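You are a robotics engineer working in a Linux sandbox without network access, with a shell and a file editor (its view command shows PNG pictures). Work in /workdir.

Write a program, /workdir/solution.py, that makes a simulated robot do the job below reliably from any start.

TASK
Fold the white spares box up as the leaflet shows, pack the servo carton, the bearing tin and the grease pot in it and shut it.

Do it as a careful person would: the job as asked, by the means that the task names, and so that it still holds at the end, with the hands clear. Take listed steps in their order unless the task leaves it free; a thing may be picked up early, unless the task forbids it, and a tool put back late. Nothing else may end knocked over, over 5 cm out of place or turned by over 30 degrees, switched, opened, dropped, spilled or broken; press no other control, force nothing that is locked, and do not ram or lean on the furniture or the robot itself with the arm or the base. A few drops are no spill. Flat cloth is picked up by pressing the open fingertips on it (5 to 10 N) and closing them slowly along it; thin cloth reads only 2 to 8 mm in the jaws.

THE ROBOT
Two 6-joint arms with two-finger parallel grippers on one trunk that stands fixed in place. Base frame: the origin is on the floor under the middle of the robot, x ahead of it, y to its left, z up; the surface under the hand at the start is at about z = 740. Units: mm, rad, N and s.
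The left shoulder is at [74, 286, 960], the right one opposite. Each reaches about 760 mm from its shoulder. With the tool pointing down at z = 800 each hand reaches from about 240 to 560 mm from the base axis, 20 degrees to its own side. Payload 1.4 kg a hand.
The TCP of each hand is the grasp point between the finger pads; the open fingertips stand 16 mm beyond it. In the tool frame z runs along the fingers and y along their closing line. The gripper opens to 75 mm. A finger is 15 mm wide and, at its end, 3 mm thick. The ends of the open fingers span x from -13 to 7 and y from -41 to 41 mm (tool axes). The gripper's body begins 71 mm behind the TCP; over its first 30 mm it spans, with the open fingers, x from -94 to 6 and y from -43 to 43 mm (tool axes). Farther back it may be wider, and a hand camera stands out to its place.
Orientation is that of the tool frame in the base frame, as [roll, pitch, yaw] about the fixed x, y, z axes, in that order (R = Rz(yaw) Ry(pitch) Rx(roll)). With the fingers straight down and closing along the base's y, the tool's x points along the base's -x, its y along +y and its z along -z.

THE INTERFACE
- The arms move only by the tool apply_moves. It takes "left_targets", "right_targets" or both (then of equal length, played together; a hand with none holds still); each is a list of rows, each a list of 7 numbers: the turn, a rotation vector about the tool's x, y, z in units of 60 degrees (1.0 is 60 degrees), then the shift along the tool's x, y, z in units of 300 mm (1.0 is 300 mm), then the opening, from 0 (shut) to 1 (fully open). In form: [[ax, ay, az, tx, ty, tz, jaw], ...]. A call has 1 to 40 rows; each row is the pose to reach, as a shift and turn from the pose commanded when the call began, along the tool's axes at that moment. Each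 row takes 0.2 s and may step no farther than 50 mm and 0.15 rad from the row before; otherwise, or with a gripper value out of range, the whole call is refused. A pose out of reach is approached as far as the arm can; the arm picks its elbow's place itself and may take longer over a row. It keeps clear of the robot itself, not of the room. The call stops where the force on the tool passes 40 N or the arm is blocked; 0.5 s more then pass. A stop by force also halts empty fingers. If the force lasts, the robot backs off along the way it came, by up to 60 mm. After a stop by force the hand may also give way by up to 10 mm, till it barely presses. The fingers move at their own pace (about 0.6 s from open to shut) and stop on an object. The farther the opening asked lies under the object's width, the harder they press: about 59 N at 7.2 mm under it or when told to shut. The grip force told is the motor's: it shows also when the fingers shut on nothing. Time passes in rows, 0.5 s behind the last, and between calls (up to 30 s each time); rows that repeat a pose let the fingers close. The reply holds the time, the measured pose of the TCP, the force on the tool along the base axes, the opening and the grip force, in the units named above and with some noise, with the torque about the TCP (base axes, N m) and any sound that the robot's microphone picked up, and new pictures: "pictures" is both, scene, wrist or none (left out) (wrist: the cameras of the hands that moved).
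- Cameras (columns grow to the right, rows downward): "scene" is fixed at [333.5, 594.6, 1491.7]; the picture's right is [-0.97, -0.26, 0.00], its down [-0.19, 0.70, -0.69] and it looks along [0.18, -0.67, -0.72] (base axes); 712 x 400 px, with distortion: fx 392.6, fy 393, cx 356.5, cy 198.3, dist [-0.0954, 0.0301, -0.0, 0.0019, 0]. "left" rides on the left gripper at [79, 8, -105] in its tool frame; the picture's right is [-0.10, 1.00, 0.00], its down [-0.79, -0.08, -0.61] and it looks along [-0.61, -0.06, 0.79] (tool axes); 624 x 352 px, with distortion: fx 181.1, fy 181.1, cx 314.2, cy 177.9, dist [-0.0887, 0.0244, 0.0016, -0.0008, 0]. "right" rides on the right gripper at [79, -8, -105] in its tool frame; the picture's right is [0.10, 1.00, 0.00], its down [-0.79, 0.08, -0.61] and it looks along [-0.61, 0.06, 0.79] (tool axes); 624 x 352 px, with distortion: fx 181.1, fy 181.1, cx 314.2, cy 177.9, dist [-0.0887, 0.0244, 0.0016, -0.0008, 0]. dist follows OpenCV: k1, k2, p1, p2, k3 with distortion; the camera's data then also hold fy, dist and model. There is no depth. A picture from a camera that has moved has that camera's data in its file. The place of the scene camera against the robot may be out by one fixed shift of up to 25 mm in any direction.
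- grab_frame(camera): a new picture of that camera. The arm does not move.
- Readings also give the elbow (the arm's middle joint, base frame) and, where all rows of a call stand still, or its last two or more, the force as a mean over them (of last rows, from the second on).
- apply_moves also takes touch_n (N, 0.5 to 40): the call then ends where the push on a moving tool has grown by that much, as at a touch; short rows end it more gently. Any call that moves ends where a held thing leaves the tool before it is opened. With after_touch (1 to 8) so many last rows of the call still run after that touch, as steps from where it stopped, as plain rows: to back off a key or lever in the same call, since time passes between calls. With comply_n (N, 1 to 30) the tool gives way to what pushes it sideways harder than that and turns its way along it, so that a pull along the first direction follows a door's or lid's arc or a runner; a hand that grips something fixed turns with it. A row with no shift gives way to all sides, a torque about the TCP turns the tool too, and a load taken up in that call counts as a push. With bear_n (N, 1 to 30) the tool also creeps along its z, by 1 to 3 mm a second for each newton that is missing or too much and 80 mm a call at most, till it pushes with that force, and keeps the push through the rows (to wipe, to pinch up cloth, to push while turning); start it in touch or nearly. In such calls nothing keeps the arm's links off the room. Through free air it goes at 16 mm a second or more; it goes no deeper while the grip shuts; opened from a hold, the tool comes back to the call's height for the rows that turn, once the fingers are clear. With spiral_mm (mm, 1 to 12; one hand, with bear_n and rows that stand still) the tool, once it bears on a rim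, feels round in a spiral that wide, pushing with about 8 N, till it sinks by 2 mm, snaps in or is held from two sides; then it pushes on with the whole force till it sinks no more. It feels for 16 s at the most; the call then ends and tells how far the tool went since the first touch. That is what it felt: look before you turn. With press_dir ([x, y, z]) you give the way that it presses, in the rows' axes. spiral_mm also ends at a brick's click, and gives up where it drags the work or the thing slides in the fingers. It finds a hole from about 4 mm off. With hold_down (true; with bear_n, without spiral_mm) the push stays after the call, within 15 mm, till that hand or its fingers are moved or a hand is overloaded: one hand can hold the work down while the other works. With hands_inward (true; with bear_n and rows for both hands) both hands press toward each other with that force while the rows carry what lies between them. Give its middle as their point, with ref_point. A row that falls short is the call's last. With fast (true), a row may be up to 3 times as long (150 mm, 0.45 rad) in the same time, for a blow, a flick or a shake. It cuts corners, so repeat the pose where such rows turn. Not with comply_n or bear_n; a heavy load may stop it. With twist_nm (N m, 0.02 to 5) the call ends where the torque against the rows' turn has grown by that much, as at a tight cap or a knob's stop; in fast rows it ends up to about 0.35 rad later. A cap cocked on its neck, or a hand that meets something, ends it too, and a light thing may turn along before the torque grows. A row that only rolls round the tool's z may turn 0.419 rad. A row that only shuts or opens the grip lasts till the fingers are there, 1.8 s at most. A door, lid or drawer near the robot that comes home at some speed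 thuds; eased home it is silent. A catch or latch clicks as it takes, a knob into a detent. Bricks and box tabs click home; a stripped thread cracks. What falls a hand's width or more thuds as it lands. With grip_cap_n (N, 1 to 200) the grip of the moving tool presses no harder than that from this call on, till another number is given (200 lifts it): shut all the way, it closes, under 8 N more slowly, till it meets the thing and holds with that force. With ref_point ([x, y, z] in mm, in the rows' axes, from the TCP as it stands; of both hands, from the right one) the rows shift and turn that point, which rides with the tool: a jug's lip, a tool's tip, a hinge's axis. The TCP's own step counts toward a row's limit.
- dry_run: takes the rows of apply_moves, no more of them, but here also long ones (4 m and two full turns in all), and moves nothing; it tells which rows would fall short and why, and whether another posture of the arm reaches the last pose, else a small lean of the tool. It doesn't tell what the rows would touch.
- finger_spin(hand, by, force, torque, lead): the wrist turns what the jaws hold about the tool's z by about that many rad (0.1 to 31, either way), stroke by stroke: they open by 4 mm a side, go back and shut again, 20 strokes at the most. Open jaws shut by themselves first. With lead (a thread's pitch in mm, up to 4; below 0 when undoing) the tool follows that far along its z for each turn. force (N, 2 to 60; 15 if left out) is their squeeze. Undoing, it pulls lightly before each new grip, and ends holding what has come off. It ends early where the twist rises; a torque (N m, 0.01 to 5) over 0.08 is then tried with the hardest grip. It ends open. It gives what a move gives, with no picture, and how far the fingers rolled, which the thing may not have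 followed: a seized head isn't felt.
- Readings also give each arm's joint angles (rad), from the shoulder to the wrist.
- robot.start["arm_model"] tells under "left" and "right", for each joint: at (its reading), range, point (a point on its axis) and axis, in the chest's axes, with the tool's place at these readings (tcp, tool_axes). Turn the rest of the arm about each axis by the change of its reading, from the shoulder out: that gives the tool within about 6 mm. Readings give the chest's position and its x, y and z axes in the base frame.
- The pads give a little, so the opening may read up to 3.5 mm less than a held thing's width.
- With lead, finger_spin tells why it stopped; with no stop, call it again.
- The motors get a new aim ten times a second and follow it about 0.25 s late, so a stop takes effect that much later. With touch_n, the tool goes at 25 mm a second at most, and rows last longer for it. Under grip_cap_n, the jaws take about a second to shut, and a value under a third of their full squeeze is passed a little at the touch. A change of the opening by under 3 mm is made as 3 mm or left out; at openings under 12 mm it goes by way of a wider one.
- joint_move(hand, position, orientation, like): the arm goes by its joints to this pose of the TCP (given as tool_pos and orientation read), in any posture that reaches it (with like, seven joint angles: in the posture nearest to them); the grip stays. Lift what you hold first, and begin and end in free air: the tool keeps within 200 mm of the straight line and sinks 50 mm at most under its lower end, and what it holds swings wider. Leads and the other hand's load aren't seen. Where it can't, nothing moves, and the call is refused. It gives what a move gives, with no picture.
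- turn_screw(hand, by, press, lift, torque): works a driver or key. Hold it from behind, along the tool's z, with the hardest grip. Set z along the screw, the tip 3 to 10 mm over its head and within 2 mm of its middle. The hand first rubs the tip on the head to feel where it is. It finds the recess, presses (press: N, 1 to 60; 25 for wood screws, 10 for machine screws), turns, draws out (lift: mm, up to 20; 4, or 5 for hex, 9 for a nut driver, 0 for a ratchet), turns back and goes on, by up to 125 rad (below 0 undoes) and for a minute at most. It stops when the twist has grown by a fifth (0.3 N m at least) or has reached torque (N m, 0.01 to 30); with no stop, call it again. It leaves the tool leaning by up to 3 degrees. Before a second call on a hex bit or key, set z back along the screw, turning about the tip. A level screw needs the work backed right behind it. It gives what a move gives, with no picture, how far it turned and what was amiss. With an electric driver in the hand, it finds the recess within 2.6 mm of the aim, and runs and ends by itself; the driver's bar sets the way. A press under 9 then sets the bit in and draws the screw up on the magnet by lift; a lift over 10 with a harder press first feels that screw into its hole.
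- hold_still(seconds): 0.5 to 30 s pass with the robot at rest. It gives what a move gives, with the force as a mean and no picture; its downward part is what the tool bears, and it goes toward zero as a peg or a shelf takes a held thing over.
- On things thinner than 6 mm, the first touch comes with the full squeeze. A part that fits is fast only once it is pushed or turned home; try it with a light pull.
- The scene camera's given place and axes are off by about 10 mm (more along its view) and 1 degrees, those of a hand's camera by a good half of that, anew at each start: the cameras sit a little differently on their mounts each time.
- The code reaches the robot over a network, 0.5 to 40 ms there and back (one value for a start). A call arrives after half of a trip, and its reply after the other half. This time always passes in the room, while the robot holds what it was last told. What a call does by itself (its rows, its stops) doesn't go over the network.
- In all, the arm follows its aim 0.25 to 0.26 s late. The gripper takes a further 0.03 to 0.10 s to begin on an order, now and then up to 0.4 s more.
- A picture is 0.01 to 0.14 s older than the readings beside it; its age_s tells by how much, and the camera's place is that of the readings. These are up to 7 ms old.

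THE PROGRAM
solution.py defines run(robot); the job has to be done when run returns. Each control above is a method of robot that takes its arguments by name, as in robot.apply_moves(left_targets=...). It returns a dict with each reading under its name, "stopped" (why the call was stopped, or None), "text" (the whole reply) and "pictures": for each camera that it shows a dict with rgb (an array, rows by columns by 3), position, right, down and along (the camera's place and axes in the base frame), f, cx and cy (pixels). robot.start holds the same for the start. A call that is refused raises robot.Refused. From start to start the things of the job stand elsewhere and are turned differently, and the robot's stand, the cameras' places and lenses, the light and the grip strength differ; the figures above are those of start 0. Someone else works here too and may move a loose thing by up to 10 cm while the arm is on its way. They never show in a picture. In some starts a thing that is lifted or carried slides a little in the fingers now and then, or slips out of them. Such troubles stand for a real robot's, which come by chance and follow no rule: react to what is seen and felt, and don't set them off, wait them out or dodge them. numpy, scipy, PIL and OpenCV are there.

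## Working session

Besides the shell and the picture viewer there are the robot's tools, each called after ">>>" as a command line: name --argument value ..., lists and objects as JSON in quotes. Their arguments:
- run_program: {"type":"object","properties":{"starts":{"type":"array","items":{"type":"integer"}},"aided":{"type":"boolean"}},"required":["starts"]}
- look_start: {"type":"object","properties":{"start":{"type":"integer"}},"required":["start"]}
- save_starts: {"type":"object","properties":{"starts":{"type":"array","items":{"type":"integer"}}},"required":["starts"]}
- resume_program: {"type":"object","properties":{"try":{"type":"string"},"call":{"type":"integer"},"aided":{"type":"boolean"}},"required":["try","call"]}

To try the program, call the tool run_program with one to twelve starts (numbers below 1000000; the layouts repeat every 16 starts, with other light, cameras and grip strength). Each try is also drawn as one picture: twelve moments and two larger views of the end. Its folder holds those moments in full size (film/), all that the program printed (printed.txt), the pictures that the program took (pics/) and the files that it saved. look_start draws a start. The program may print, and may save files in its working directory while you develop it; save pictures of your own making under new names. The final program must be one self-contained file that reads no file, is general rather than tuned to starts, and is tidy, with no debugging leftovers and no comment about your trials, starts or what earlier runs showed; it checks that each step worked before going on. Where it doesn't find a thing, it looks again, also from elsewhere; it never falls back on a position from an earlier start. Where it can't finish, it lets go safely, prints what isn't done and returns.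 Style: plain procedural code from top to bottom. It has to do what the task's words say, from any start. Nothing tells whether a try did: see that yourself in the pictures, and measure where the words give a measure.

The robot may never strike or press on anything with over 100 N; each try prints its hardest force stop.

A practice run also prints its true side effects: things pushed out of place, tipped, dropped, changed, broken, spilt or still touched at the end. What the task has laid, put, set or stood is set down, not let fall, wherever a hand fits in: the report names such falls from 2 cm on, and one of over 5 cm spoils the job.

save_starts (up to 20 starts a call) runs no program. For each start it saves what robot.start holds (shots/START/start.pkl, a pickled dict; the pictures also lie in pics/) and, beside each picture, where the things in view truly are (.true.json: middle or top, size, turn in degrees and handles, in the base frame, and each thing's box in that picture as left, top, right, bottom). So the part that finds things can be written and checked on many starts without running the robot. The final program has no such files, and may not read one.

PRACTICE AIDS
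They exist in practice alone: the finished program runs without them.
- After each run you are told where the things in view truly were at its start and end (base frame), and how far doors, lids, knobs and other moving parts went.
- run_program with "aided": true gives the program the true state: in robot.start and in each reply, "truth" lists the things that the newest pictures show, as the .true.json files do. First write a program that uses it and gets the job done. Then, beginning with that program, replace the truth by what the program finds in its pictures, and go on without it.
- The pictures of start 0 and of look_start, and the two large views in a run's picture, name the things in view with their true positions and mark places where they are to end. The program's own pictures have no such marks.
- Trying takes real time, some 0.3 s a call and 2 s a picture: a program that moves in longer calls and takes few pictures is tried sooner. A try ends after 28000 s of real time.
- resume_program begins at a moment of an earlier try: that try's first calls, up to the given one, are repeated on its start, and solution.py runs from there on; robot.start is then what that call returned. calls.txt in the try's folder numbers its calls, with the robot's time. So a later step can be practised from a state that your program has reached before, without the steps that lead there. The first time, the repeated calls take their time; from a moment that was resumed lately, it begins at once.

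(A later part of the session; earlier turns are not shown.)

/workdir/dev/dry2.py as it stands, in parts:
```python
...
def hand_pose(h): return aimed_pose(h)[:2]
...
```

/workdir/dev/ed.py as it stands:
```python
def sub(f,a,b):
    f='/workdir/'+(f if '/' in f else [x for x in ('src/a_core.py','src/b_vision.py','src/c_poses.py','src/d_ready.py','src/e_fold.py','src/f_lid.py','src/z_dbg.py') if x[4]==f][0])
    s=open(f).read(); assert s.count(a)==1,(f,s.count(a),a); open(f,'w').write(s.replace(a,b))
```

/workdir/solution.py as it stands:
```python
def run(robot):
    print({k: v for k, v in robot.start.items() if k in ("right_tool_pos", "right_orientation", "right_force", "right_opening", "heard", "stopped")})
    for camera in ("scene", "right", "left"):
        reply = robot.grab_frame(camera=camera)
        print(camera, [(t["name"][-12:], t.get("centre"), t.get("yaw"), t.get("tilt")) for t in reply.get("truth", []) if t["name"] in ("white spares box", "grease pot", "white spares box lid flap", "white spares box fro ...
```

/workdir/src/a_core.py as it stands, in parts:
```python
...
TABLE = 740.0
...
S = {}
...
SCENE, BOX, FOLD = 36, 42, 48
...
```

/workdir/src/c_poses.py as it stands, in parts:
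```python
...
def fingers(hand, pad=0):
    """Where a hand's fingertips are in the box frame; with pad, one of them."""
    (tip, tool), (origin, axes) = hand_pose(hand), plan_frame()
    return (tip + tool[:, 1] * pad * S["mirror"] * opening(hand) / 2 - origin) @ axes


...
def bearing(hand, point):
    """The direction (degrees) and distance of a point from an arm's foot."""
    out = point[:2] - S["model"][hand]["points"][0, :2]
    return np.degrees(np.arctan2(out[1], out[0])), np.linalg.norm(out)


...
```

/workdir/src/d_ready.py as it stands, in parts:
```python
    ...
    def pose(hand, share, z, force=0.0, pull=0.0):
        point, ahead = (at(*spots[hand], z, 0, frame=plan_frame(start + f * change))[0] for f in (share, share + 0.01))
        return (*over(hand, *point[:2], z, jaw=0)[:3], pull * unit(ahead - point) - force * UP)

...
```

```bash
cd /workdir && cat src/e_fold.py
```

```text
# -------------------------------------------------------------- folding the body

def nip(hand, crease, way, length, heading, lean):
    """Raise a flat panel a little: one finger presses behind its crease, the other tips up its cut edge."""
    way, axes = vec(*way, 0), plan_frame()[1]
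    spin = np.cross(axes @ way, UP)

    def pose(inner, tilt, width, jaw, z=CARD, down=0.0, lift=0.0):
        c, s = way2(tilt)
        tip, tool, _, _ = at(*(vec(*crease, z + s * width / 2) + way * (inner + c * width / 2)), heading, lean)
        load = np.r_[-UP * down, spin * c * width / 2 * (down + 2 * lift)]
        return tip, rot(spin * np.radians(tilt)) @ tool, jaw, load

    inner = length + 8 - JAW
    come_over(hand, raised(pose(inner, -2, JAW, JAW), 75))
    move({hand: [pose(inner, -2, JAW, JAW, 12), pose(inner, -2, JAW, JAW), pose(inner, -2.3, JAW, JAW, CARD, 16, -6)]})
    move({hand: [pose(inner, -2.3, JAW - 8, 0, CARD, 16, -6)]}, rest=4, grip_cap_n=6)
    move({hand: [pose(inner, -2.3, JAW - 8, 0, CARD, 25, -6)]})
    move({hand: [pose(inner, -2.3, JAW - 8, 0, CARD, 25, -6)]}, rest=1, grip_cap_n=15)
    width = opening(hand)
    inner = min((fingers(hand, pad) - vec(*crease, 0)) @ way for pad in (-1, 1))
    tsay("  shut w%.1f in%.1f F%s" % (width, inner, ints(S["reply"][hand + "_force"] @ axes)))  #D
    if width > length:
        edges = [length * way2(degrees) + vec(width - length, -CARD) for degrees in (15, 30, 44)]
        move({hand: [pose(inner, np.degrees(np.arctan2(up, out)), np.hypot(up, out), 0, CARD, 25, 5)
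                     for out, up in edges]}, step=6)
        tsay("  up w%.1f" % opening(hand))  #D
    move({hand: [(*aimed_pose(hand)[:2], JAW, np.zeros(3))]}, rest=2)
    move({hand: [raised(aimed_pose(hand), 75)]}, grip_cap_n=200)


def bend_over(hand, other, name, crease, way, length, heading, lean, moment, end, seconds=0):
    """Get under a panel's raised edge and bend it to an angle from which it springs back to about upright."""
    way, lever, angle = vec(*way, 0), length - 15, fold(name)
    edge, below = length * way2(angle) - vec(0, 3)

    def pose(out, z, inward=0.0, up=0.0):
        return at(*(vec(*crease, z) + way * out), heading, lean, 0, UP * up - way * inward)

    def finger():
        place = fingers(hand) - vec(*crease, 0)
        return place @ way, place[2]

    def spot(degrees):
        c, s = way2(degrees)
        if degrees < 90:
            return off + length * c, max(length * s - np.interp(degrees, (72, 90), (below, 15)), 3)
        return off + lever * c, lever * s + 1.5 - 1.5 * c

    def push(degrees, effort):
        c, s = way2(degrees)
        reach, along = np.interp(degrees, (75, 95), (length, lever)), np.interp(degrees, (35, 70), (2.5, 0.7))
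        return effort / reach * vec(s, c) + along * vec(c, -s)

    travel({hand: [pose(max(edge, 0) + 13, 75)]})
    move({hand: [pose(max(edge, 0) + 13, 3), pose(edge, 3, 2.5)]}, step=10, rest=1)
    expect(name, angle, 30)
    off = np.clip(finger()[0] - edge, -3, 7)
    tsay("  touch %s off %.1f" % (ints(finger()), off))  #D
    effort, aim, lift = 0.45 * moment, angle, 0.0
    for _ in range(20):
        aim = min(max(angle + 18, aim), end)
        braced(hand, other, pose(*spot(aim), *push((angle + aim) / 2, effort) + vec(0, lift)))
        out, z = finger() - vec(off, 0)
        angle = np.degrees(max(np.arccos(np.clip(out / length, -1, 1)) * (out > 0),
                               np.arctan2(z - 1.5, out) % (2 * np.pi)))
        expect(name, max(fold(name), 0.65 * (min(angle, end) - 12)), 0)
        tsay("  aim %.0f m%.0f l%.1f got %.0f %s" % (aim, effort, lift, angle, ints([out, z])))  #D
        if angle > end - 6 or np.hypot(out, z) > length + 4:
            break
        if 30 < angle < 70:
            below = np.clip(length * way2(angle)[1] - z, 9, 16)
        effort = np.clip(effort + 1.6 * (aim - angle - 4), 0.3 * moment, 1.5 * moment)
        lift = np.clip(lift + 0.2 * (spot(aim)[1] - z), -3, 4) if angle < 60 else lift / 2
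    if seconds:
        S["robot"].hold_still(seconds=seconds)
    braced(hand, other, pose(*spot(min(angle, end))))
    away = [pose(spot(min(angle, 60))[0] + 8, spot(min(angle, 90))[1]), pose(edge + 8 if angle < 90 else off + 28, 80)]
    move({hand: [pose(*spot(a)) for a in (130, 90) if a < angle] + away}, step=10)
    travel({hand: [standing_by(hand)]})
    lift_off(other)


def fold_side(side):
    hand, other = S["hands"][::side]
    name, crease, way = panel("side", side), (91.5 * side, min(52 * side, 0)), (side, 0)
    # Close to the chest, the hand is turned away from it.
    away = np.clip((388 - S["x"][BOX]) / 2, 0, 12)
    may_spring_back(name)
    if fold(name) < 13:
        expect(name, 17, 15)
        heading, lean = (-90, 10) if side > 0 else (90 - away, 15 - away)
        nip(hand, crease, way, 50.5, heading, lean * way2(heading))
    else:
        hold(other, *((-50, -25, -85, (8, 26)) if side > 0 else (55, -37, -70, (-14, -22))))
        heading, lean = (-90, (-8, -12)) if side > 0 else (82 - away, (8, 12 + 0.7 * away))
        bend_over(hand, other, name, crease, way, 50.5, heading, lean, 215, 148, 3)
        for ear in ("front ear", "back ear"):
            expect(panel(ear, side), -6, 8)


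def fold_ear(hand, side, end):
    """Start an ear with a twist between the fingers, which spares its wall, and push it round."""
    name, wall = panel("back ear" if end > 0 else "front ear", side), panel("side", side)
    hinge, angle = 91.5 + 42 / np.tan(np.radians(fold(wall))), fold(name)
    first = -85 if side < 0 and end < 0 else -90 * end
    pad = side * np.sign(tool_axes(first)[0, 1])

    def pose(degrees, force=0.0, jaw=36, lever=47, z=33, pad=pad):
        c, s = way2(degrees)
        heading = first + side * end * np.clip(1.25 * degrees, 0, 65)
        return at((hinge - lever * s) * side, (70.7 + lever * c) * end, z, heading,
                  (0, -8 * end), jaw, (-force * side * c, -force * end * s, 0), pad)

    expect(name, 80, 21)
    expect(wall, fold(wall), 7)
    if angle < 40:
        travel({hand: [pose(angle, 0, 54, 38, 85, 0)]})
        move({hand: [pose(angle, 0, 54, 38, pad=0)]})
        move({hand: [pose(angle, 0, 9, 38, pad=0)] * 3 + [pose(a, 0, 9, 38, pad=0) for a in np.linspace(angle, 52, 4)]},
             step=12, rest=1)
        tsay("  twisted")  #D
        move({hand: [pose(56, 1.2, 9, 40), pose(62, 1.2, 22, 43), pose(68, 1.2)]}, step=6)
    else:
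        travel({hand: [pose(angle - 20, z=85)]})
        move({hand: [pose(angle - 20), pose(68, 1.2)]}, step=15)
    angle, effort = 68, 1.2
    for _ in range(10):
        aim = min(angle + 24, 130)
        move({hand: [pose(aim, effort)]}, step=10, rest=1)
        x, y, _ = fingers(hand, pad)
        angle = np.degrees(np.arctan2(hinge - x * side, y * end - 70.7)) % 360
        tsay("    aim %.0f got %.0f effort %.1f" % (aim, angle, effort))  #D
        if angle > 125:
            break
        effort = np.clip(effort + 0.064 * (aim - angle), 0, 3)
    move({hand: [pose(120), pose(95), pose(65), pose(65, z=85)]})


def ear_angles(end):
    return [fold(panel("back ear" if end > 0 else "front ear", side)) for side in (-1, 1)]


def fold_ears(end):
    hand, other = S["hands"][::end]
    hold(other, -12, -45 * end, 0, (0, 28 * end))
    for side, angle in zip((-1, 1), ear_angles(end)):
        if angle < 62:
            fold_ear(hand, side, end)
    travel({hand: [standing_by(hand)]})
    lift_off(other)


def front_chain(front, top, inner, length):
    """Where (y, z) a point of the inner wall lies for these folds."""
    out = 50.9 * way2(front) + 7 * way2(front + top) + length * way2(front + top + inner)
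    return vec(-74.1, 1.5) + vec(-1, 1) * out


def curl():
    return fold("top") + fold("inner")


def front_edge():
    return front_chain(fold("front"), fold("top"), fold("inner"), 48.5)


def lift_front_edge():
    expect("top", 5, 4)
    expect("inner", 15, 15)
    nip(S["hands"][1], (-25, -125), (0, -1), 55.5, 0, (0, 0))


def raise_front():
    """Get under the free edge of the front, and swing the front wall up against the ears."""
    other, hand = S["hands"]
    y, z = front_edge()
    if z < 13:
        return lift_front_edge()

    def lifted(degrees):
        (c, s), lean = way2(degrees), np.interp(degrees, (20, 65), (28, 14))
        y, z = vec(-74.1 - 104 * c, 104 * s) + 18 * way2(lean - 90) - 2 * way2(lean)
        return at(-6, y, max(z, 3), 0, (0, lean), 0, (0, 3.7, 2 * c))

    hold(other, -14, 25, 0, (0, -25))
    for name, degrees, spread in (("front", 43, 25), ("top", 10, 7), ("inner", fold("inner"), 12)):
        expect(name, degrees, spread)
    first = np.degrees(np.arctan2(z, -74.1 - y))
    travel({hand: [at(-6, y - 30, max(z + 20, 70), 0, (0, 28))]})
    move({hand: [at(-6, y - 22, max(z - 22, 3), 0, (0, 28)), at(-6, y + 2, max(z - 22, 3), 0, (0, 28), 0, (0, 1, 0))]},
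         step=12)
    steer(hand, [lifted(a) for a in (22, 35, 50, 65, 82, 97) if a > first], 7, 2)
    move({hand: [at(-6, y, z, 0, (0, 14)) for y, z in ((-80, 88), (-125, 85), (-135, 125))]}, step=15)
    lift_off(other)
    for side in (-1, 1):
        for name in (panel("side", side), panel("front ear", side)):
            expect(name, fold(name), 6)


def crease_top():
    """Clamp the inner wall right down to the top's outer crease and swing it inward, so that this crease gives."""
    other, hand = S["hands"]

    def pose(wall, slope, jaw=0.0, down=0.0, forward=0.0, out=-2.0):
        y, z = front_chain(wall, 0, 0, -7) + out * way2(180 - slope)
        return placed(vec(-6, y, z), about("x", 90 - slope) @ tool_axes(0, (10, 0)), jaw, (0, forward, -down))

    wall = fold("front")
    y, z = front_edge() - front_chain(wall, 0, 0, -7)
    first = np.degrees(np.arctan2(z, -y))
    hold(other, -14, 145, 0, (0, -22))
    travel({hand: [pose(wall, first, 44, out=72)]})
    move({hand: [pose(wall, first, 44)]}, step=15)
    move({hand: [pose(wall, first)]}, rest=4, grip_cap_n=200)
    if not 1 < opening(hand) < 10:
        raise Trouble("the fingers did not get the inner wall")
    tsay("  clamped %s j%.1f" % (ints(fingers(hand)), opening(hand)))  #D
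    expect("front", wall, 15)
    expect("inner", fold("inner"), 12)
    if np.hypot(*fingers(hand)[1:] - front_chain(0, 0, 0, -57.9)) > 54.5:
        raise Trouble("the fingers did not get down to the top's crease")
    for name, degrees, spread in (("front", 42, 0), ("top", 46, 6), ("inner", 14, 12)):
        expect(name, degrees, spread)
    push = 3.5
    for slope in (max(first, 72), 88, 105, 122):
        for _ in range(3):
            # The front wall is kept low, or it would swing up in place of the crease.
            c, s = way2(wall)
            move({hand: [pose(28, slope, 0, push * c, -push * s)]}, step=10, rest=1)
            y, z = fingers(hand)[1:] - front_chain(0, 0, 0, -57.9)
            wall = np.degrees(np.arctan2(z, -y))
            push = np.clip(push + 0.08 * (wall - 24), 3.5, 7.5)
            tsay("  %d wall %d r%.1f push %.1f j%.1f" % (slope, wall, np.hypot(y, z), push, opening(hand)))  #D
            if wall < 44:
                break
    move({hand: [pose(50, 115, 0, 2, 1), pose(68, 118, 0, 2, 2), pose(82, 122, 0, 2, 3)]}, step=10, rest=1)
    tsay("  up %s j%.1f" % (ints(fingers(hand)), opening(hand)))  #D
    move({hand: [pose(65, 112), pose(44, 100)]}, step=10)
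    move({hand: [pose(44, 100, 36)]}, rest=2)
    move({hand: [pose(44, 100, 36, out=75)]})
    lift_off(other)


def right_side(side):
    """Push a side wall that has sagged outward upright again."""
    other, hand = S["hands"]
    name = panel("side", side)
    out = 96 + 42 / np.tan(np.radians(fold(name)))

    def pose(x, z, force=0.0):
        return at(x * side, -40, z, 0 if side > 0 else 70, (-4 * side, 10), 0, (-force * side, 0, 0))

    hold(other, -36 if side > 0 else -16, 40, 0, (0, -30))
    expect(name, 82, 7)
    travel({hand: [pose(out + 12, 125)]})
    move({hand: [pose(out + 12, 40)]})
    steer(hand, [pose(94, 40, 3)], 3, 2)
    move({hand: [pose(out + 6, 40), pose(out + 6, 125)]}, step=15)
    lift_off(other)


def rolled():
    return fold("front") > 78 and curl() > 160


def roll_front():
    """Bend the inner wall over the ears and down, and close it up to the front wall."""
    other, hand = S["hands"]
    wall, bend = fold("front"), curl()

    def pose(wall, bend, lever, forward=0.0, down=0.0, wide=False, off=0):
        """One fingertip on the inner wall, the other behind the front wall."""
        slope, lean = wall + bend, np.interp(wall + bend, (175, 245), (34, 3))
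        y, z = front_chain(wall, 0.65 * bend, 0.35 * bend, lever) - (1.5 + off) * way2(90 - slope)
        jaw = (vec(y + 74.1, z - 1.5) @ way2(90 - wall) + 1.5) / np.sin(np.radians(wall + lean))
        return at(-6, y, z, 0, (0, lean), 48 if wide else jaw, (0, forward, -down), 1)

    hold(other, -14, 30, 0, (0, -28))
    first = pose(wall, bend, 23, wide=True, off=18)
    travel({hand: [raised(first, 125)]})
    move({hand: [first]}, grip_cap_n=14)
    for name, degrees, spread in (("front", 45, 15), ("top", 48, 6), ("inner", fold("inner") + 20, 25)):
        expect(name, degrees, spread)
    stations = ((50, 72, 1.8, 0.7), (65, 78, 2.6, 1.2), (80, 85, 3.2, 2))
    steer(hand, [pose(a, max(b, bend + 2), 23, forward, down, True) for a, b, forward, down in stations if a > wall],
          4, 1)
    for _ in range(3):
        # With the inner wall eased, the ears slip out from under it.
        steer(hand, [pose(88, 82, 31, 3.8, 1)], 3.5, 2)
        steer(hand, [pose(88, 95, 36, 2.5, 3.5), pose(88, 110, 37, 2, 5), pose(88, 124, 37, 2, 6)], 4, 2)
        if fingers(hand, 1)[2] < 43:
            break
        move({hand: [pose(88, 100, 36, 3, 3)]}, step=8)
    steer(hand, [pose(88, 137, 37, 2, 4.5), pose(89, 150, 37, 2, 3)], 4, 2)
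    if fingers(hand, 1)[2] > 33 or opening(hand) > S["jaw"][hand] + 6:
        raise Trouble("the inner wall did not go down")
    lift_off(other)
    travel({other: [standing_by(other)]})
    move({hand: [at(-6, -65, 13, 0, (0, 0), 26, -UP)]}, step=6, rest=1)
    close_front()


def close_front():
    """Squeeze the inner wall to the front wall, and tip the hand to drive the tabs into their slots."""
    hand = S["hands"][1]

    def pose(jaw, down=0.0, lean=0.0):
        return at(-6, -69.5 - 0.4 * lean, 13 - 0.1 * lean, 0, (0, -lean), jaw, (0, 0, -down))

    for _ in range(4):
        move({hand: [pose(26)]}, step=6, rest=1, grip_cap_n=200)
        move({hand: [pose(0)]}, rest=7, grip_cap_n=45)
        tsay("  %s j%.1f g%.0f" % (ints(fingers(hand)), opening(hand), S["reply"][hand + "_grip_force"]))  #D
        if not 11 < opening(hand) < 22:
            break
    if not 6 < opening(hand) < 11.5:
        raise Trouble("the inner wall did not close up to the front wall")
    for lean, down, grip in ((10, 9, 25), (20, 11, 25), (20, 3, 8)):
        move({hand: [pose(0, down, lean)]}, step=6, rest=2, grip_cap_n=grip)
        tsay("  lean %d %s j%.1f g%.0f" % (np.degrees(np.arcsin(-hand_pose(hand)[1][:, 2] @ plan_frame()[1][:, 1])), ints(fingers(hand)), opening(hand), S["reply"][hand + "_grip_force"]))  #D
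    move({hand: [pose(0, 0, 20)]})
    move({hand: [pose(40, 0, 20)]}, rest=2, grip_cap_n=200)
    move({hand: [pose(40, 0, 8)] + [at(-6, -71, z, 0, (0, 0), JAW) for z in (18, 19, 20, 40, 85)]}, step=20)
    may_spring_back()
    for name, degrees in (("front", 90), ("top", 82), ("inner", 97)):
        know(name, degrees)
    for side in (-1, 1):
        expect(panel("side", side), 89, 3)
        expect(panel("front ear", side), 90, 1)


def locked():
    """Whether the front stands rolled and its tabs were heard to click, or have stood several tries."""
    return rolled() and (S["clicks"] > 1 or S["presses"] > 3)


def lock_front():
    """Roll the front; then press on it till its tabs click home, and squeeze it again if they don't."""
    hand = S["hands"][1]
    if not rolled():
        return roll_front()
    travel({hand: [at(-6, -71, 72, 0)]})
    for down in (5, 16, 25):
        move({hand: [at(-6, -71, 56, 0, (0, 0), 0, (0, 0, -down))]}, step=6, rest=2)
        tsay("  %s" % ints(fingers(hand)))  #D
    S["presses"] += 1
    lift_off(hand)
    if S["clicks"] < 2:
        move({hand: [at(-6, -70, z, 0, (0, 0), 40) for z in (85, 30)]})
        close_front()


def front_grip(x, z, jaw, turn, down=0.0, lean=0, place=None):
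    return at(x, -70.6, z, turn, (lean, 0), jaw, (0, 0, -down), frame=plan_frame(place))


def pinch_front(x, down=0.0, lean=0, turn=None):
    """Take the rolled front wall between the fingers."""
    hand = S["hands"][1]
    if turn is None:
        turn = min((0, 180), key=lambda turn: wrist_turn(hand, front_grip(x, 22, 0, turn)))
    travel({hand: [front_grip(x, 85, 45, turn, 0, lean)]})
    move({hand: [front_grip(x, 22, 45, turn, 0, lean)]})
    move({hand: [front_grip(x, 22, 5, turn, 0, lean)]}, rest=4)
    if not 5.5 < opening(hand) < 16:
        raise Trouble("the fingers did not get the front wall")
    if down:
        move({hand: [front_grip(x, 21, 5, turn, down, lean)]})


def press_ears():
    """Bend the back ears right round to their walls, so that they stay clear of the back crease."""
    hand, other = S["hands"]
    pinch_front(0, 10, 20)
    for side, angle in zip((-1, 1), ear_angles(1)):
        def pose(degrees, force=0.0, z=30):
            c, s = way2(degrees)
            return at((91.5 - 43 * s) * side, 70.7 + 43 * c, z, -90, (6 * side, -39), 0,
                      (-force * side * c, -force * s, 0))

        if angle < 90 or side not in S["ears pressed"]:
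            first = min(angle, 74) - 35
            expect(panel("back ear", side), 95, 15)
            travel({hand: [pose(first, z=85)]})
            move({hand: [pose(first), pose(70, 0.3), pose(100, 1), pose(125, 1.6), pose(150, 2.2), pose(168, 3.5)]},
                 step=10, rest=20)
            S["ears pressed"].add(side)
            tsay("  pressed %s" % ints(fingers(hand)))  #D
            move({hand: [pose(150), pose(120), pose(95), pose(70), pose(65, z=85)]}, step=15)
    travel({hand: [standing_by(hand)]})
    let_go(other)


def slide_box(goal, x=0):
    """Slide and turn the box by its front wall, as far toward a place as the wrist turns."""
    hand, start, change = S["hands"][1], S["x"][PLACE], way_to(goal)
    places = [start + f * change for f in np.linspace(0, 1, 9)]
    counts = {turn: np.cumprod([wrist_turn(hand, front_grip(x, 23, 5, turn, place=place)) < 102
                                for place in places]).sum()
              for turn in (0, 180)}
    turn = max(counts, key=counts.get)
    pinch_front(x, turn=turn)
    loosen_box(12, 5)
    move({hand: [front_grip(x, 23, 5, turn, place=place) for place in places[:counts[turn]]]}, step=15, rest=1)
    S["x"][PLACE] = places[counts[turn] - 1]
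    let_go(hand)
```

```bash
cd /workdir && cat src/f_lid.py
```

```text
# ------------------------------------------------------------------- the lid

def lid_frame(back, lid):
    """Origin on the lid's crease; axes across the lid, along it and out of its inner face."""
    return vec(0, *(vec(74.1, 1.5) + 51 * way2(back))), about("x", back + lid)


def lid_slope():
    return fold("back") + fold("lid")


def raise_lid(end):
    """Tip the box to get a finger under its lid, and swing the lid and the back wall up."""
    hand, other = S["hands"]
    origin, axes = plan_frame()
    foot, first, flap = vec(0, -75.6, 0), lid_slope(), 36 * (fold("flap") < 15)

    def grip(tilt, down=0.0):
        turn = about("x", tilt)
        return at(0, -70.6, 21, 0, (0, 0), 5, (0, 0, -down), frame=(origin + axes @ (foot - turn @ foot), axes @ turn))

    def pose(y, z, forward=0.0, up=0.0):
        return at(0, y, z, 0, (0, -45), 0, (0, -forward, up))

    def pushing(degrees, force):
        """The finger stays near the free edge: were it wedged farther under, the lid's crease would give first."""
        (c, s), back = way2(degrees), min(degrees, 92)
        y, z = vec(74.1, 1.5) + 51 * way2(back) + (112 + flap) * way2(degrees) + 3 * vec(s, -c)
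        return pose(y, z - 0.6 * max(45 - degrees, 0), force * s, force * c)

    pinch_front(0)
    travel({hand: [pose(335, 90)]})
    if first < 8:
        move({other: [grip(10)], hand: [pose(325, 18)]}, step=10)
    move({hand: [pose(325, 16), pose(250 + 0.8 * flap, 16)]}, step=15)
    tsay("  tilted")  #D
    move({other: [grip(0, 5)], hand: [pose(243 + 0.9 * flap, 20, 0, 0.6)]}, step=10)
    expect("back", 48, 20)
    expect("lid", 0.6 * max(end - 104, 0), 10)
    move({hand: [pushing(a, 1.7) for a in (25, 45, 60, 75)]}, step=20)
    steer(hand, [pushing(a, 2 if a < 95 else 2.7) for a in np.arange(end, 84, -12)[::-1]], 5, 2)
    move({hand: [pushing(a, 0) for a in (100, 85, 70, 55)] + [pose(235, 120), pose(270, 165), pose(265, 225)]}, step=20)
    tsay("  let go")  #D
    let_go(other)


def flatten_lid():
    """Lay the lid on the table again, to work on its flap."""
    hand, other = S["hands"]

    def pose(degrees, force=0.0):
        c, s = way2(degrees)
        return at(0, 74 + 120 * c, 3 + 120 * s, 0, (0, -10), 0, (0, force * s, -force * c))

    first = max(fold("back") + 15, 30)
    pinch_front(0, 5)
    expect("back", 4, 12)
    travel({hand: [raised(pose(first), 215)]})
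    move({hand: [pose(first)]})
    move({hand: [pose(a, force) for a, force in ((45, 0.5), (30, 1), (15, 2), (0, 4)) if a < first]}, step=12, rest=15)
    move({hand: [pose(15, 1), pose(30), pose(45), pose(62)]}, step=12)
    let_go(other)


def fold_flap():
    hand, other = S["hands"]
    if fold("flap") < 15:
        expect("flap", 19, 15)
        nip(hand, (0, 262.6), (0, 1), 43.4, 0, (0, 0))
    else:
        hold(other, 0, 175, 0, (5, 28))
        bend_over(hand, other, "flap", (0, 262.6), (0, 1), 43.4, 0, (0, -10), 275, 170, 4)
    expect("back", fold("back"), 3)


def turn_box():
    park(S["hands"][0])
    slide_box(S["shut place"], 50)
    S["stage"] = "turned" if lies_at(S["shut place"], 40, 10) else "turning"
    expect("back", fold("back"), 7)
    expect("lid", fold("lid"), 5)


def on_wing(side, back, lid, wing, jaw, away=0.0, force=(0, 0, 0), cross=0.0, aside=0.0):
    """Fingers astride a wing, from the flap's end or (with cross) more from its outer edge."""
    origin, axes = lid_frame(back, lid)
    out, along, (c, s) = vec(side * way2(wing)[0], 0, way2(wing)[1]), vec(0, 1, 0), way2(wing / 26 - 5 - cross)
    up, across = c * along - s * out, c * out + s * along
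    up = unit(up + 0.06 * (wing / 90) ** 2 * side * np.cross(along, out))
    tip = vec((87.2 + aside) * side, 107, 0) + 38 * out + away * up
    return placed(origin + axes @ tip, axes @ np.array([across, np.cross(-up, across), -up]).T, jaw, force)


def wings_in():
    return lid_slope() > 126 and min(fold("wing-"), fold("wing+")) > 75


def expect_tucked(lid):
    """Expect the wings to be in the box, though they may have sprung out again."""
    loosen_box(8, 2)
    for name, degrees, spread in (("back", 43, 5), ("lid", 25, 12), ("wing-", 50, 12), ("wing+", 50, 12)):
        know(name, degrees, spread)
    may_spring_back()
    for name, degrees, spread in (("back", 85, 3), ("lid", lid, 12), ("wing-", 88, 2), ("wing+", 88, 2)):
        know(name, degrees, spread)


def take_wing(side, folds, wing):
    """Shut a hand's fingers, which stand astride a wing, on it."""
    hand = S["hands"][side > 0]
    move({hand: [on_wing(side, *folds, wing, 0, 0, (0, -1.5 * (side < 0), 0))]}, step=8, rest=4, grip_cap_n=200)
    tsay("  pinched j%.1f %s" % (opening(hand), ints((hand_pose(hand)[0] - aimed_pose(hand)[0]) @ plan_frame()[1])))  #D
    if not 0.8 < opening(hand) < 8:
        raise Trouble("the fingers did not get a wing")


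def lift_by_wing(rest, taken, wing):
    """Pull the lid upright by one wing: a flat one is hooked by its end, a bent one taken by its outer edge."""
    hand = S["hands"][0]

    def hook(share, gap, depth=15, pull=0.0):
        (origin, axes), (c, s) = lid_frame(*rest + share * (taken - rest)), way2(wing)
        edge = origin + axes @ vec(-87.2 - 35 * c, 119, 35 * s)
        tip, tool, jaw, force = reachable(hand, at(*edge, wing, (0, 0), 66, (0, -pull, 0)))
        return tip + tool @ vec(0, S["mirror"] * (gap - jaw / 2), depth), tool, jaw, force

    if wing < 25:
        travel({hand: [raised(aimed_pose(hand), 190), hook(0, 14, -40)]})
        move({hand: [hook(0, 14), hook(0.1, 0, 17, 0.5), hook(0.4, 0, 15, 1), hook(0.7, 0, 14, 1.5)]}, step=12, rest=1)
        tsay("  hooked")  #D
        tip, tool, _, force = on_wing(-1, *taken, wing, 0, 0, (0, -1.5, 0))
        move({hand: [(tip + 7 * unit(force), tool, 18, force)]}, step=8)
    else:
        travel({hand: [on_wing(-1, *rest, wing, 45, 45, cross=45)]})
        move({hand: [on_wing(-1, *rest, wing, 45, -5, cross=45)]}, step=15)
        move({hand: [on_wing(-1, *rest, wing, 0, -5, cross=45)]}, rest=5, grip_cap_n=12)
        tsay("  nipped j%.1f" % opening(hand))  #D
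        move({hand: [on_wing(-1, *rest + f * (taken - rest), wing, 0, -3, (0, -1.5 * f, 0), 45 * (1 - f))
                     for f in (0.25, 0.5, 0.75, 1)]}, step=10)
    take_wing(-1, taken, wing)


def tuck_wings():
    """Take a wing in each hand, turn them in together, and carry the lid down till they are between the side walls."""
    hand, other = S["hands"]
    wing = {side: fold(panel("wing", side)) for side in (-1, 1)}
    sides, rest = {hand: -1, other: 1}, vec(fold("back"), fold("lid"))
    taken = rest + max(108 - rest.sum(), 0) * vec(0.8, 0.2)
    taken += max(84 - taken[0], 0) * vec(0.5, 0)

    def both(folds, angles, inward=0.0, down=0.0, jaw=0.0):
        return {h: [on_wing(side, *folds, max(wing[side], angle), jaw, 0,
                            (-side * inward * (angle / 90) ** 2, -0.4 * down, -down))
                    for angle in angles] for h, side in sides.items()}

    def lowered():
        for back, lid in ((91, 26), (94, 34), (95, 41), (95, 48), (94, 55), (92, 62)):
            move(both((back, max(lid, taken[1])), (92,), 2.5, 1.5), step=8, rest=1)
            tsay("  %d,%d %s" % (back, lid, " ".join("%s j%.1f" % (ints((hand_pose(h)[0] - aimed_pose(h)[0]) @ plan_frame()[1]), opening(h)) for h in S["hands"])))  #D
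            if np.mean([hand_pose(h)[0][2] - aimed_pose(h)[0][2] for h in HANDS]) > 15:
                return False
        return True

    pinch_front(58, 5, -18)
    for name, spread in (("back", 20), ("lid", 20), ("wing-", 35), ("wing+", 35)):
        expect(name, fold(name), spread)
    lift_by_wing(rest, taken, wing[-1])

    # The hands need room between the box and the robot's chest, so the box is pushed out first.
    before, shift = hand_pose(other)[0], vec(max(S["tuck depth"] - S["x"][BOX], 0), 0, 0)
    move({hand: [on_wing(-1, *taken, wing[-1], 0, 0, (0, -0.5, -2))], other: [(*aimed_pose(other)[:3], np.zeros(3))]})
    S["x"][BOX] += shift[0]
    move({hand: [on_wing(-1, *taken, wing[-1], 0, 0, (0, -0.5, -2))],
          other: [(aimed_pose(other)[0] + shift + UP, *aimed_pose(other)[1:3], 1.5 * unit(shift))]}, step=10, rest=1)
    S["x"][BOX:BOX + 2] += (hand_pose(other)[0] - before - shift)[:2]
    tsay("  slid %s" % ints(S["x"][PLACE]))  #D
    move({hand: [on_wing(-1, *taken, wing[-1], 0, 0, (0, -0.5, -2))]})
    let_go(other)
    travel({other: [at(150, -40, 150, 180, (0, 0), 40), on_wing(1, *taken, wing[1], 55, 50)]})
    move({other: [on_wing(1, *taken, wing[1], 55)]}, step=15)
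    take_wing(1, taken, wing[1])

    expect_tucked(62)
    thickness = sum(map(opening, HANDS))
    for angles in ((0, 30, 60, 80, 95), (80, 70, 96), (80, 70, 97)):
        move(both(taken, angles, 3, 1), step=10, rest=2)
        tsay("  twisted %s" % " ".join("%s j%.1f" % (ints((hand_pose(h)[0] - aimed_pose(h)[0]) @ plan_frame()[1]), opening(h)) for h in S["hands"]))  #D
        # Jaws that are forced open tell that the inner fingers are caught on the flap's edges.
        if sum(map(opening, HANDS)) > thickness + 1.9 and angles[-1] < 97:
            continue
        if lowered():
            break
        move(both((94, max(taken[1], 30)), (90,)), step=10)
    move(both((92, 62), (90,)))

    # Only the outer fingers go aside, so far that wings which spring out again cannot catch between the jaws.
    move({h: [on_wing(side, 92, 62, 90, jaw, aside=jaw / 2 - 3) for jaw in (12, 24, 36, 48, 60)]
          for h, side in sides.items()}, rest=2)
    tsay("  open")  #D
    move({h: [on_wing(side, 92, 62, 90, 60, 24, aside=29), on_wing(side, 92, 62, 90, 60, 28, aside=58)]
          for h, side in sides.items()}, step=10)
    tsay("  off")  #D
    move({h: [raised(on_wing(side, 84, 45, 90, 60, 28, aside=66), 185)] for h, side in sides.items()})


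def push_lid():
    """Cradle the corner of lid and flap between the fingers and push it down into the box, the flap inward."""
    hand, other = S["hands"]

    def cradle(total, inward=0.0, down=0.0, out=0.0, width=34):
        elevation = np.interp(total, (145, 165, 180), (104, 112, 100))
        corner = vec(74.1, 1.5) + 51 * way2(84) + 137.5 * way2(total) + 2 * way2(total - 45)
        q, p = width * way2(total - elevation)
        y, z = corner + (q * way2(total + 90) - p * way2(total)) / 2 + out * way2(elevation + 20)
        return at(0, y, z, 0, (0, elevation - 90), width, (0, inward, -down))

    park(other)
    total = lid_slope()
    expect_tucked(88)
    if total < 170:
        travel({hand: [raised(aimed_pose(hand), 190), cradle(total, out=45, width=46)]})
        move({hand: [cradle(total, out=10, width=42), cradle(total, 1), cradle(total, 1.5, 2)]}, step=10, rest=1)
        for slope, inward, down in ((150, 1.5, 3), (157, 2, 3), (165, 2, 4), (171, 1, 5)):
            if slope > total:
                move({hand: [cradle(slope, inward, down)]}, step=8, rest=1)
                tsay("  %d %s" % (slope, ints((hand_pose(hand)[0] - aimed_pose(hand)[0]) @ plan_frame()[1])))  #D
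                if hand_pose(hand)[0][2] > aimed_pose(hand)[0][2] + 14:
                    raise Trouble("the lid does not go down")
        lift_off(hand, height=105)
    travel({hand: [raised(aimed_pose(hand), max(fingers(hand)[2], 105)), at(0, -38, 105, 0, (0, 8))]})
    move({hand: [at(0, -38, 66, 0, (0, 8)), at(0, -38, 52, 0, (0, 8), 0, (0, 0, -10))]}, step=10, rest=10)
    tsay("  pressed %s" % ints(fingers(hand)))  #D
    S["felt"] = 39 < fingers(hand)[2] < 58
    lift_off(hand, height=120)


def work_on_lid():
    if not wings_in():
        return tuck_wings() if lies_at(S["shut place"], 22, 10) else turn_box()
    push_lid()


# -------------------------------------------------------------------- the job

def get_ready():
    S["tag"] = "find"  #D
    find_blank()
    learn_mounts()
    meet_blank()
    survey([(30, 20, 80, 40, 0)])
    gauge()  #D
    S["tag"] = "clear"  #D
    clear_table()
    S["tag"] = "drag"  #D
    meet_blank()
    settle_blank()
    gauge()  #D
    observe()
    checkpoint("ready")  #D


def fold_body():
    S["place"] = S["blank place"] if fold(panel("side", 1)) < 70 else S["body place"]
    for side in (1, -1):
        persist("fold up side wall %d" % side, lambda: fold(panel("side", side)) > 70, fold_side, side, tries=10)
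        S["place"] = S["body place"]
        persist("slide the box back", lambda: rolled() or lies_at(S["place"], 14, 6), drag_blank, S["place"])
    persist("lift the edge of the front", lambda: rolled() or front_edge()[1] > 14, lift_front_edge)
    for end in (1, -1):
        persist("fold in the ears %d" % end, lambda: min(ear_angles(end)) >= 62, fold_ears, end)
    persist("raise the front", lambda: fold("front") > 24, raise_front)
    persist("crease the top of the front", lambda: fold("top") > 30 and curl() > 48, crease_top)
    for side in (1, -1):
        if fold(panel("side", side)) < 77 and not rolled():
            attempt("set a side wall upright", right_side, side)
            observe()
    persist("roll the front over and lock it", locked, lock_front, tries=12)
    S["ears pressed"] = set()
    persist("press the back ears in", lambda: len(S["ears pressed"]) == 2 and min(ear_angles(1)) > 88, press_ears)


def fold_lid():
    S["stage"], S["place"] = "lid", S["lid place"]
    persist("slide the box over", lambda: lies_at(S["place"], 20, 6), slide_box, S["place"])
    if fold("flap") < 15:
        persist("raise the back wall", lambda: fold("back") > 27, raise_lid, 112)
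    if fold("flap") <= 88:
        persist("lay the lid down", lambda: fold("back") < 12, flatten_lid)
    persist("fold the flap", lambda: fold("flap") > 88, fold_flap, tries=10)
    persist("raise the lid", lambda: fold("back") > 32, raise_lid, 120)


def pack_box():
    S["place"] = None
    persist("turn the box", lambda: lies_at(S["shut place"], 14, 6), turn_box)
    S["stage"], S["place"] = "turned", S["shut place"]
    persist("pack the parts", lambda: all(map(packed, PARTS)), pack)


def shut_box():
    S["place"] = None
    persist("shut the lid", lambda: S["felt"] and wings_in() and lid_slope() > 174, work_on_lid, tries=13)
    park(*HANDS)


def look_afresh():
    """Doubt every fold that nothing holds in place, and look again."""
    free = ["back", "lid"] * (S["stage"] != "body") + ["side-", "side+", "front"] * (not locked())
    for name in free + ["back ear-", "back ear+"]:
        expect(name, fold(name), 16)
    observe()


def run(robot):
    jobs = [("lay the flat box ready", get_ready), ("fold the walls", fold_body), ("fold the lid", fold_lid),
            ("pack the parts", pack_box), ("shut the box", shut_box)]
    begin(robot)
    try:
        while jobs:
            aim, job = jobs[0]
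            if not attempt(aim, job):
                if job is not get_ready:
                    look_afresh()
                job()
            jobs.pop(0)
        print("The box is folded, packed and shut.")
    except Exception as trouble:
        fatal(trouble)  #D
        withdraw()
        print("Gave up: %s.  Not done: %s." % (trouble, ", ".join(aim for aim, _ in jobs)))
```

```bash
cd /workdir/dev && PYTHONPATH=. python3 - <<'E'
from ed import sub
sub('d', '''        """Tells whether the part got down at the last pose."""
''', '''        """Tells whether the part got down at the last pose; it may have slid a little in the fingers."""
''')
sub('d', '''        return hand_pose(hand)[0][2] < last[0][2] + 10
''', '''        return hand_pose(hand)[0][2] < last[0][2] + (28 if point[2] > TABLE else 15)
''')
sub('d', '''np.degrees(S["x"][BOX + 5]) + 90, 62)''', '''np.degrees(S["x"][BOX + 5]) + 90, 69)''')
sub('d', '''bearing("right", spot)[0], 62 if S["stage"] == "turned" else 42)''', '''bearing("right", spot)[0], 69 if S["stage"] == "turned" else 42)''')
E
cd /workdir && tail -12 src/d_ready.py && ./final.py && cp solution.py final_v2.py
```

```text
    return inside(name) and name not in S["fallen"]


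def pack():
    park("left")
    check_packing()
    for name, x, y in (("grease pot", 0, -22), ("bearing tin", -42, 20), ("servo carton", 42, 20)):
        if not packed(name):
            if not inside(name, 25) and not well_placed(S["parts"][name], np.zeros((1, 2)), 25):
                put_aside(name)
            carry_part(name, at(x * S["mirror"], y, CARD, 0)[0], np.degrees(S["x"][BOX + 5]) + 90, 69)
    check_packing()
undefined set()
unused ['run'] twice set()
once []
2139 lines, longest 120 over120 0
```

>>> run_program --starts '[212,213,214,215,216,217,218,219,220,221,222,226]' --aided false

```text
start 212: the program ran to its end; ended at 1037 s after 636 calls; force stops 0; side effects: none; picture: runs/080_start212/film.png
truly, at the start (base frame, mm): white spares box middle [416.0, 1.0, 741.0], turned -23.0 degrees; servo carton middle [466.0, -213.0, 750.0], turned 54.0 degrees; white spares box inside top [417.0, 2.0, 743.0], turned -23.0 degrees; bearing tin middle [552.0, -212.0, 749.0], turned 73.0 degrees; grease pot middle [347.0, -228.0, 750.0], turned -85.0 degrees; white spares box left side middle [309.0, 47.0, 741.0], turned to 0.0 degrees (shut 90.0, open 0.0); white spares box left front ear middle [269.0, -45.0, 741.0], turned to -0.0 degrees (shut 90.0, open 0.0); white spares box front wall middle [377.0, -91.0, 741.0], turned to -0.0 degrees (shut 90.0, open 0.0); white spares box left back ear middle [348.0, 138.0, 741.0], turned to 0.0 degrees (shut 90.0, open 0.0); white spares box wall top middle [365.0, -117.0, 741.0], turned to -0.0 degrees (shut 90.0, open 0.0); white spares box inner wall middle [354.0, -143.0, 741.0], turned to -0.0 degrees (shut 90.0, open 0.0); white spares box back wall middle [456.0,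 92.0, 741.0], turned to -0.0 degrees (shut 90.0, open 0.0); white spares box left lid wing middle [397.0, 224.0, 741.0], turned to 0.0 degrees (shut 90.0, open 0.0); white spares box right front ear middle [484.0, -137.0, 741.0], turned to -0.0 degrees (shut 90.0, open 0.0); white spares box right side middle [524.0, -46.0, 741.0], turned to 0.0 degrees (shut 90.0, open 0.0); white spares box lid middle [493.0, 179.0, 741.0], turned to 0.0 degrees (shut 90.0, open 0.0)
truly, at the end (base frame, mm): white spares box middle [440.0, -8.0, 741.0], turned -94.0 degrees; white spares box right side middle [434.0, -100.0, 767.0], turned to 90.1 degrees (shut 90.0, open 0.0); white spares box left side middle [446.0, 83.0, 767.0], turned to 90.1 degrees (shut 90.0, open 0.0); white spares box left front ear middle [374.0, 58.0, 767.0], turned to 89.6 degrees (shut 90.0, open 0.0); white spares box wall top middle [369.0, -4.0, 793.0], turned to 82.8 degrees (shut 90.0, open 0.0); white spares box inner wall middle [373.0, -4.0, 768.0], turned to 96.3 degrees (shut 90.0, open 0.0); white spares box front wall middle [366.0, -4.0, 767.0], turned to 89.5 degrees (shut 90.0, open 0.0); white spares box lid middle [445.0, -9.0, 789.0], turned to 92.4 degrees (shut 90.0, open 0.0); white spares box back wall middle [514.0, -13.0, 767.0], turned to 90.7 degrees (shut 90.0, open 0.0)
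truly, parts that move: white spares box left side turns from 90 (shut) to 0 (open) degrees: 0 at the start, 0 to 138.9 on the way, 90.1 at the end; white spares box left front ear turns from 90 (shut) to 0 (open) degrees: -0 at the start, -8.9 to 148.4 on the way, 89.6 at the end; white spares box front wall turns from 90 (shut) to 0 (open) degrees: -0 at the start, -0.2 to 90.9 on the way, 89.5 at the end; white spares box left back ear turns from 90 (shut) to 0 (open) degrees: 0 at the start, -8.9 to 172 on the way, 98.9 at the end; white spares box wall top turns from 90 (shut) to 0 (open) degrees: -0 at the start, -0.1 to 97.2 on the way, 82.8 at the end; white spares box inner wall turns from 90 (shut) to 0 (open) degrees: -0 at the start, -0 to 108.8 on the way, 96.3 at the end; white spares box back wall turns from 90 (shut) to 0 (open) degrees: -0 at the start, -0.2 to 90.7 on the way, 90.7 at the end; white spares box left lid wing turns from 90 (shut) to 0 (open) degrees: 0 at the start, -0.7 to 93.9 on the way, 88 at the end
The box is folded, packed and shut.

start 213: the program ran to its end; ended at 1020 s after 630 calls; force stops 0; side effects: none; picture: runs/080_start213/film.png
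truly, at the start (base frame, mm): white spares box middle [463.0, -22.0, 741.0], turned 15.0 degrees; servo carton middle [343.0, -262.0, 750.0], turned -127.0 degrees; white spares box inside top [463.0, -21.0, 743.0], turned 15.0 degrees; bearing tin middle [455.0, -310.0, 749.0], turned 76.0 degrees; grease pot middle [309.0, -180.0, 750.0], turned -172.0 degrees; white spares box left back ear middle [325.0, 44.0, 741.0], turned to 0.0 degrees (shut 90.0, open 0.0); white spares box left front ear middle [376.0, -149.0, 741.0], turned to -0.0 degrees (shut 90.0, open 0.0); white spares box left side middle [350.0, -52.0, 741.0], turned to 0.0 degrees (shut 90.0, open 0.0); white spares box left lid wing middle [310.0, 141.0, 741.0], turned to 0.0 degrees (shut 90.0, open 0.0); white spares box back wall middle [437.0, 74.0, 741.0], turned to -0.0 degrees (shut 90.0, open 0.0); white spares box inner wall middle [504.0, -174.0, 741.0], turned to -0.0 degrees (shut 90.0, open 0.0); white spares box wall top middle [496.0, -147.0, 741.0], turned to -0.0 degrees (shut 90.0, open 0.0); white spares box front wall middle [489.0, -119.0, 741.0], turned to -0.0 degrees (shut 90.0, open 0.0); white spares box lid middle [413.0, 165.0, 741.0], turned to 0.0 degrees (shut 90.0, open 0.0); white spares box lid flap middle [390.0, 252.0, 741.0], turned to 0.0 degrees (shut 90.0, open 0.0); white spares box right back ear middle [551.0, 104.0, 741.0], turned to 0.0 degrees (shut 90.0, open 0.0)
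truly, at the end (base frame, mm): white spares box middle [421.0, -1.0, 741.0], turned -92.0 degrees; white spares box right side middle [419.0, -93.0, 767.0], turned to 90.1 degrees (shut 90.0, open 0.0); white spares box left side middle [424.0, 90.0, 767.0], turned to 90.1 degrees (shut 90.0, open 0.0); white spares box left front ear middle [352.0, 63.0, 767.0], turned to 89.6 degrees (shut 90.0, open 0.0); white spares box wall top middle [350.0, 1.0, 793.0], turned to 80.1 degrees (shut 90.0, open 0.0); white spares box inner wall middle [354.0, 0.0, 769.0], turned to 99.0 degrees (shut 90.0, open 0.0); white spares box front wall middle [347.0, 1.0, 767.0], turned to 89.5 degrees (shut 90.0, open 0.0); white spares box lid flap middle [362.0, 0.0, 764.0], turned to 101.1 degrees (shut 90.0, open 0.0); white spares box lid middle [426.0, -1.0, 789.0], turned to 92.4 degrees (shut 90.0, open 0.0); white spares box back wall middle [495.0, -3.0, 767.0], turned to 90.8 degrees (shut 90.0, open 0.0)
truly, parts that move: white spares box left back ear turns from 90 (shut) to 0 (open) degrees: 0 at the start, -7.6 to 172 on the way, 99.3 at the end; white spares box left front ear turns from 90 (shut) to 0 (open) degrees: -0 at the start, -7.6 to 143.9 on the way, 89.6 at the end; white spares box left side turns from 90 (shut) to 0 (open) degrees: 0 at the start, 0 to 138.3 on the way, 90.1 at the end; white spares box left lid wing turns from 90 (shut) to 0 (open) degrees: 0 at the start, -0.1 to 92.6 on the way, 88 at the end; white spares box back wall turns from 90 (shut) to 0 (open) degrees: -0 at the start, -0.1 to 90.8 on the way, 90.8 at the end; white spares box inner wall turns from 90 (shut) to 0 (open) degrees: -0 at the start, -0 to 108.5 on the way, 99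 at the end; white spares box wall top turns from 90 (shut) to 0 (open) degrees: -0 at the start, -0.1 to 94.3 on the way, 80.1 at the end; white spares box front wall turns from 90 (shut) to 0 (open) degrees: -0 at the start, -0.3 to 90.5 on the way, 89.5 at the end
The box is folded, packed and shut.

start 214: the program ran to its end; ended at 1101 s after 657 calls; force stops 0; side effects: none; picture: runs/080_start214/film.png
truly, at the start (base frame, mm): white spares box middle [469.0, 227.0, 741.0], turned 27.0 degrees; servo carton middle [378.0, -34.0, 750.0], turned 97.0 degrees; white spares box inside top [469.0, 229.0, 743.0], turned 27.0 degrees; bearing tin middle [579.0, -124.0, 749.0], turned -90.0 degrees; grease pot middle [514.0, -204.0, 750.0], turned -162.0 degrees; white spares box left side middle [365.0, 175.0, 741.0], turned to 0.0 degrees (shut 90.0, open 0.0); white spares box left back ear middle [320.0, 264.0, 741.0], turned to 0.0 degrees (shut 90.0, open 0.0); white spares box left front ear middle [410.0, 85.0, 741.0], turned to -0.0 degrees (shut 90.0, open 0.0); white spares box left lid wing middle [286.0, 356.0, 741.0], turned to 0.0 degrees (shut 90.0, open 0.0); white spares box back wall middle [425.0, 316.0, 741.0], turned to -0.0 degrees (shut 90.0, open 0.0); white spares box front wall middle [514.0, 138.0, 741.0], turned to -0.0 degrees (shut 90.0, open 0.0); white spares box wall top middle [527.0, 112.0, 741.0], turned to -0.0 degrees (shut 90.0, open 0.0); white spares box inner wall middle [540.0, 87.0, 741.0], turned to -0.0 degrees (shut 90.0, open 0.0); white spares box lid middle [382.0, 401.0, 741.0], turned to 0.0 degrees (shut 90.0, open 0.0); white spares box right side middle [574.0, 280.0, 741.0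], turned to 0.0 degrees (shut 90.0, open 0.0); white spares box right back ear middle [529.0, 368.0, 741.0], turned to 0.0 degrees (shut 90.0, open 0.0)
truly, at the end (base frame, mm): white spares box middle [425.0, -6.0, 741.0], turned -92.0 degrees; white spares box right side middle [421.0, -98.0, 767.0], turned to 90.1 degrees (shut 90.0, open 0.0); white spares box left side middle [428.0, 85.0, 767.0], turned to 90.1 degrees (shut 90.0, open 0.0); white spares box wall top middle [354.0, -4.0, 793.0], turned to 83.4 degrees (shut 90.0, open 0.0); white spares box front wall middle [350.0, -4.0, 767.0], turned to 89.5 degrees (shut 90.0, open 0.0); white spares box inner wall middle [357.0, -4.0, 768.0], turned to 95.8 degrees (shut 90.0, open 0.0); white spares box lid flap middle [365.0, -4.0, 764.0], turned to 101.0 degrees (shut 90.0, open 0.0); white spares box lid middle [429.0, -7.0, 789.0], turned to 92.4 degrees (shut 90.0, open 0.0); white spares box back wall middle [498.0, -9.0, 767.0], turned to 90.7 degrees (shut 90.0, open 0.0)
truly, parts that move: white spares box left side turns from 90 (shut) to 0 (open) degrees: 0 at the start, 0 to 137.6 on the way, 90.1 at the end; white spares box left back ear turns from 90 (shut) to 0 (open) degrees: 0 at the start, -6.2 to 172 on the way, 99.5 at the end; white spares box left front ear turns from 90 (shut) to 0 (open) degrees: -0 at the start, -6.2 to 146.3 on the way, 89.6 at the end; white spares box left lid wing turns from 90 (shut) to 0 (open) degrees: 0 at the start, 0 to 95.3 on the way, 88 at the end; white spares box back wall turns from 90 (shut) to 0 (open) degrees: -0 at the start, -0.1 to 90.8 on the way, 90.7 at the end; white spares box front wall turns from 90 (shut) to 0 (open) degrees: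 -0 at the start, -0.9 to 90.5 on the way, 89.5 at the end; white spares box wall top turns from 90 (shut) to 0 (open) degrees: -0 at the start, -0.1 to 96.9 on the way, 83.4 at the end; white spares box inner wall turns from 90 (shut) to 0 (open) degrees: -0 at the start, -0 to 102 on the way, 95.8 at the end
While trying to pack the parts: the fingers did not get the grease pot
The box is folded, packed and shut.

start 215: the program ran to its end; ended at 1126 s after 673 calls; force stops 0; side effects: none; picture: runs/080_start215/film.png
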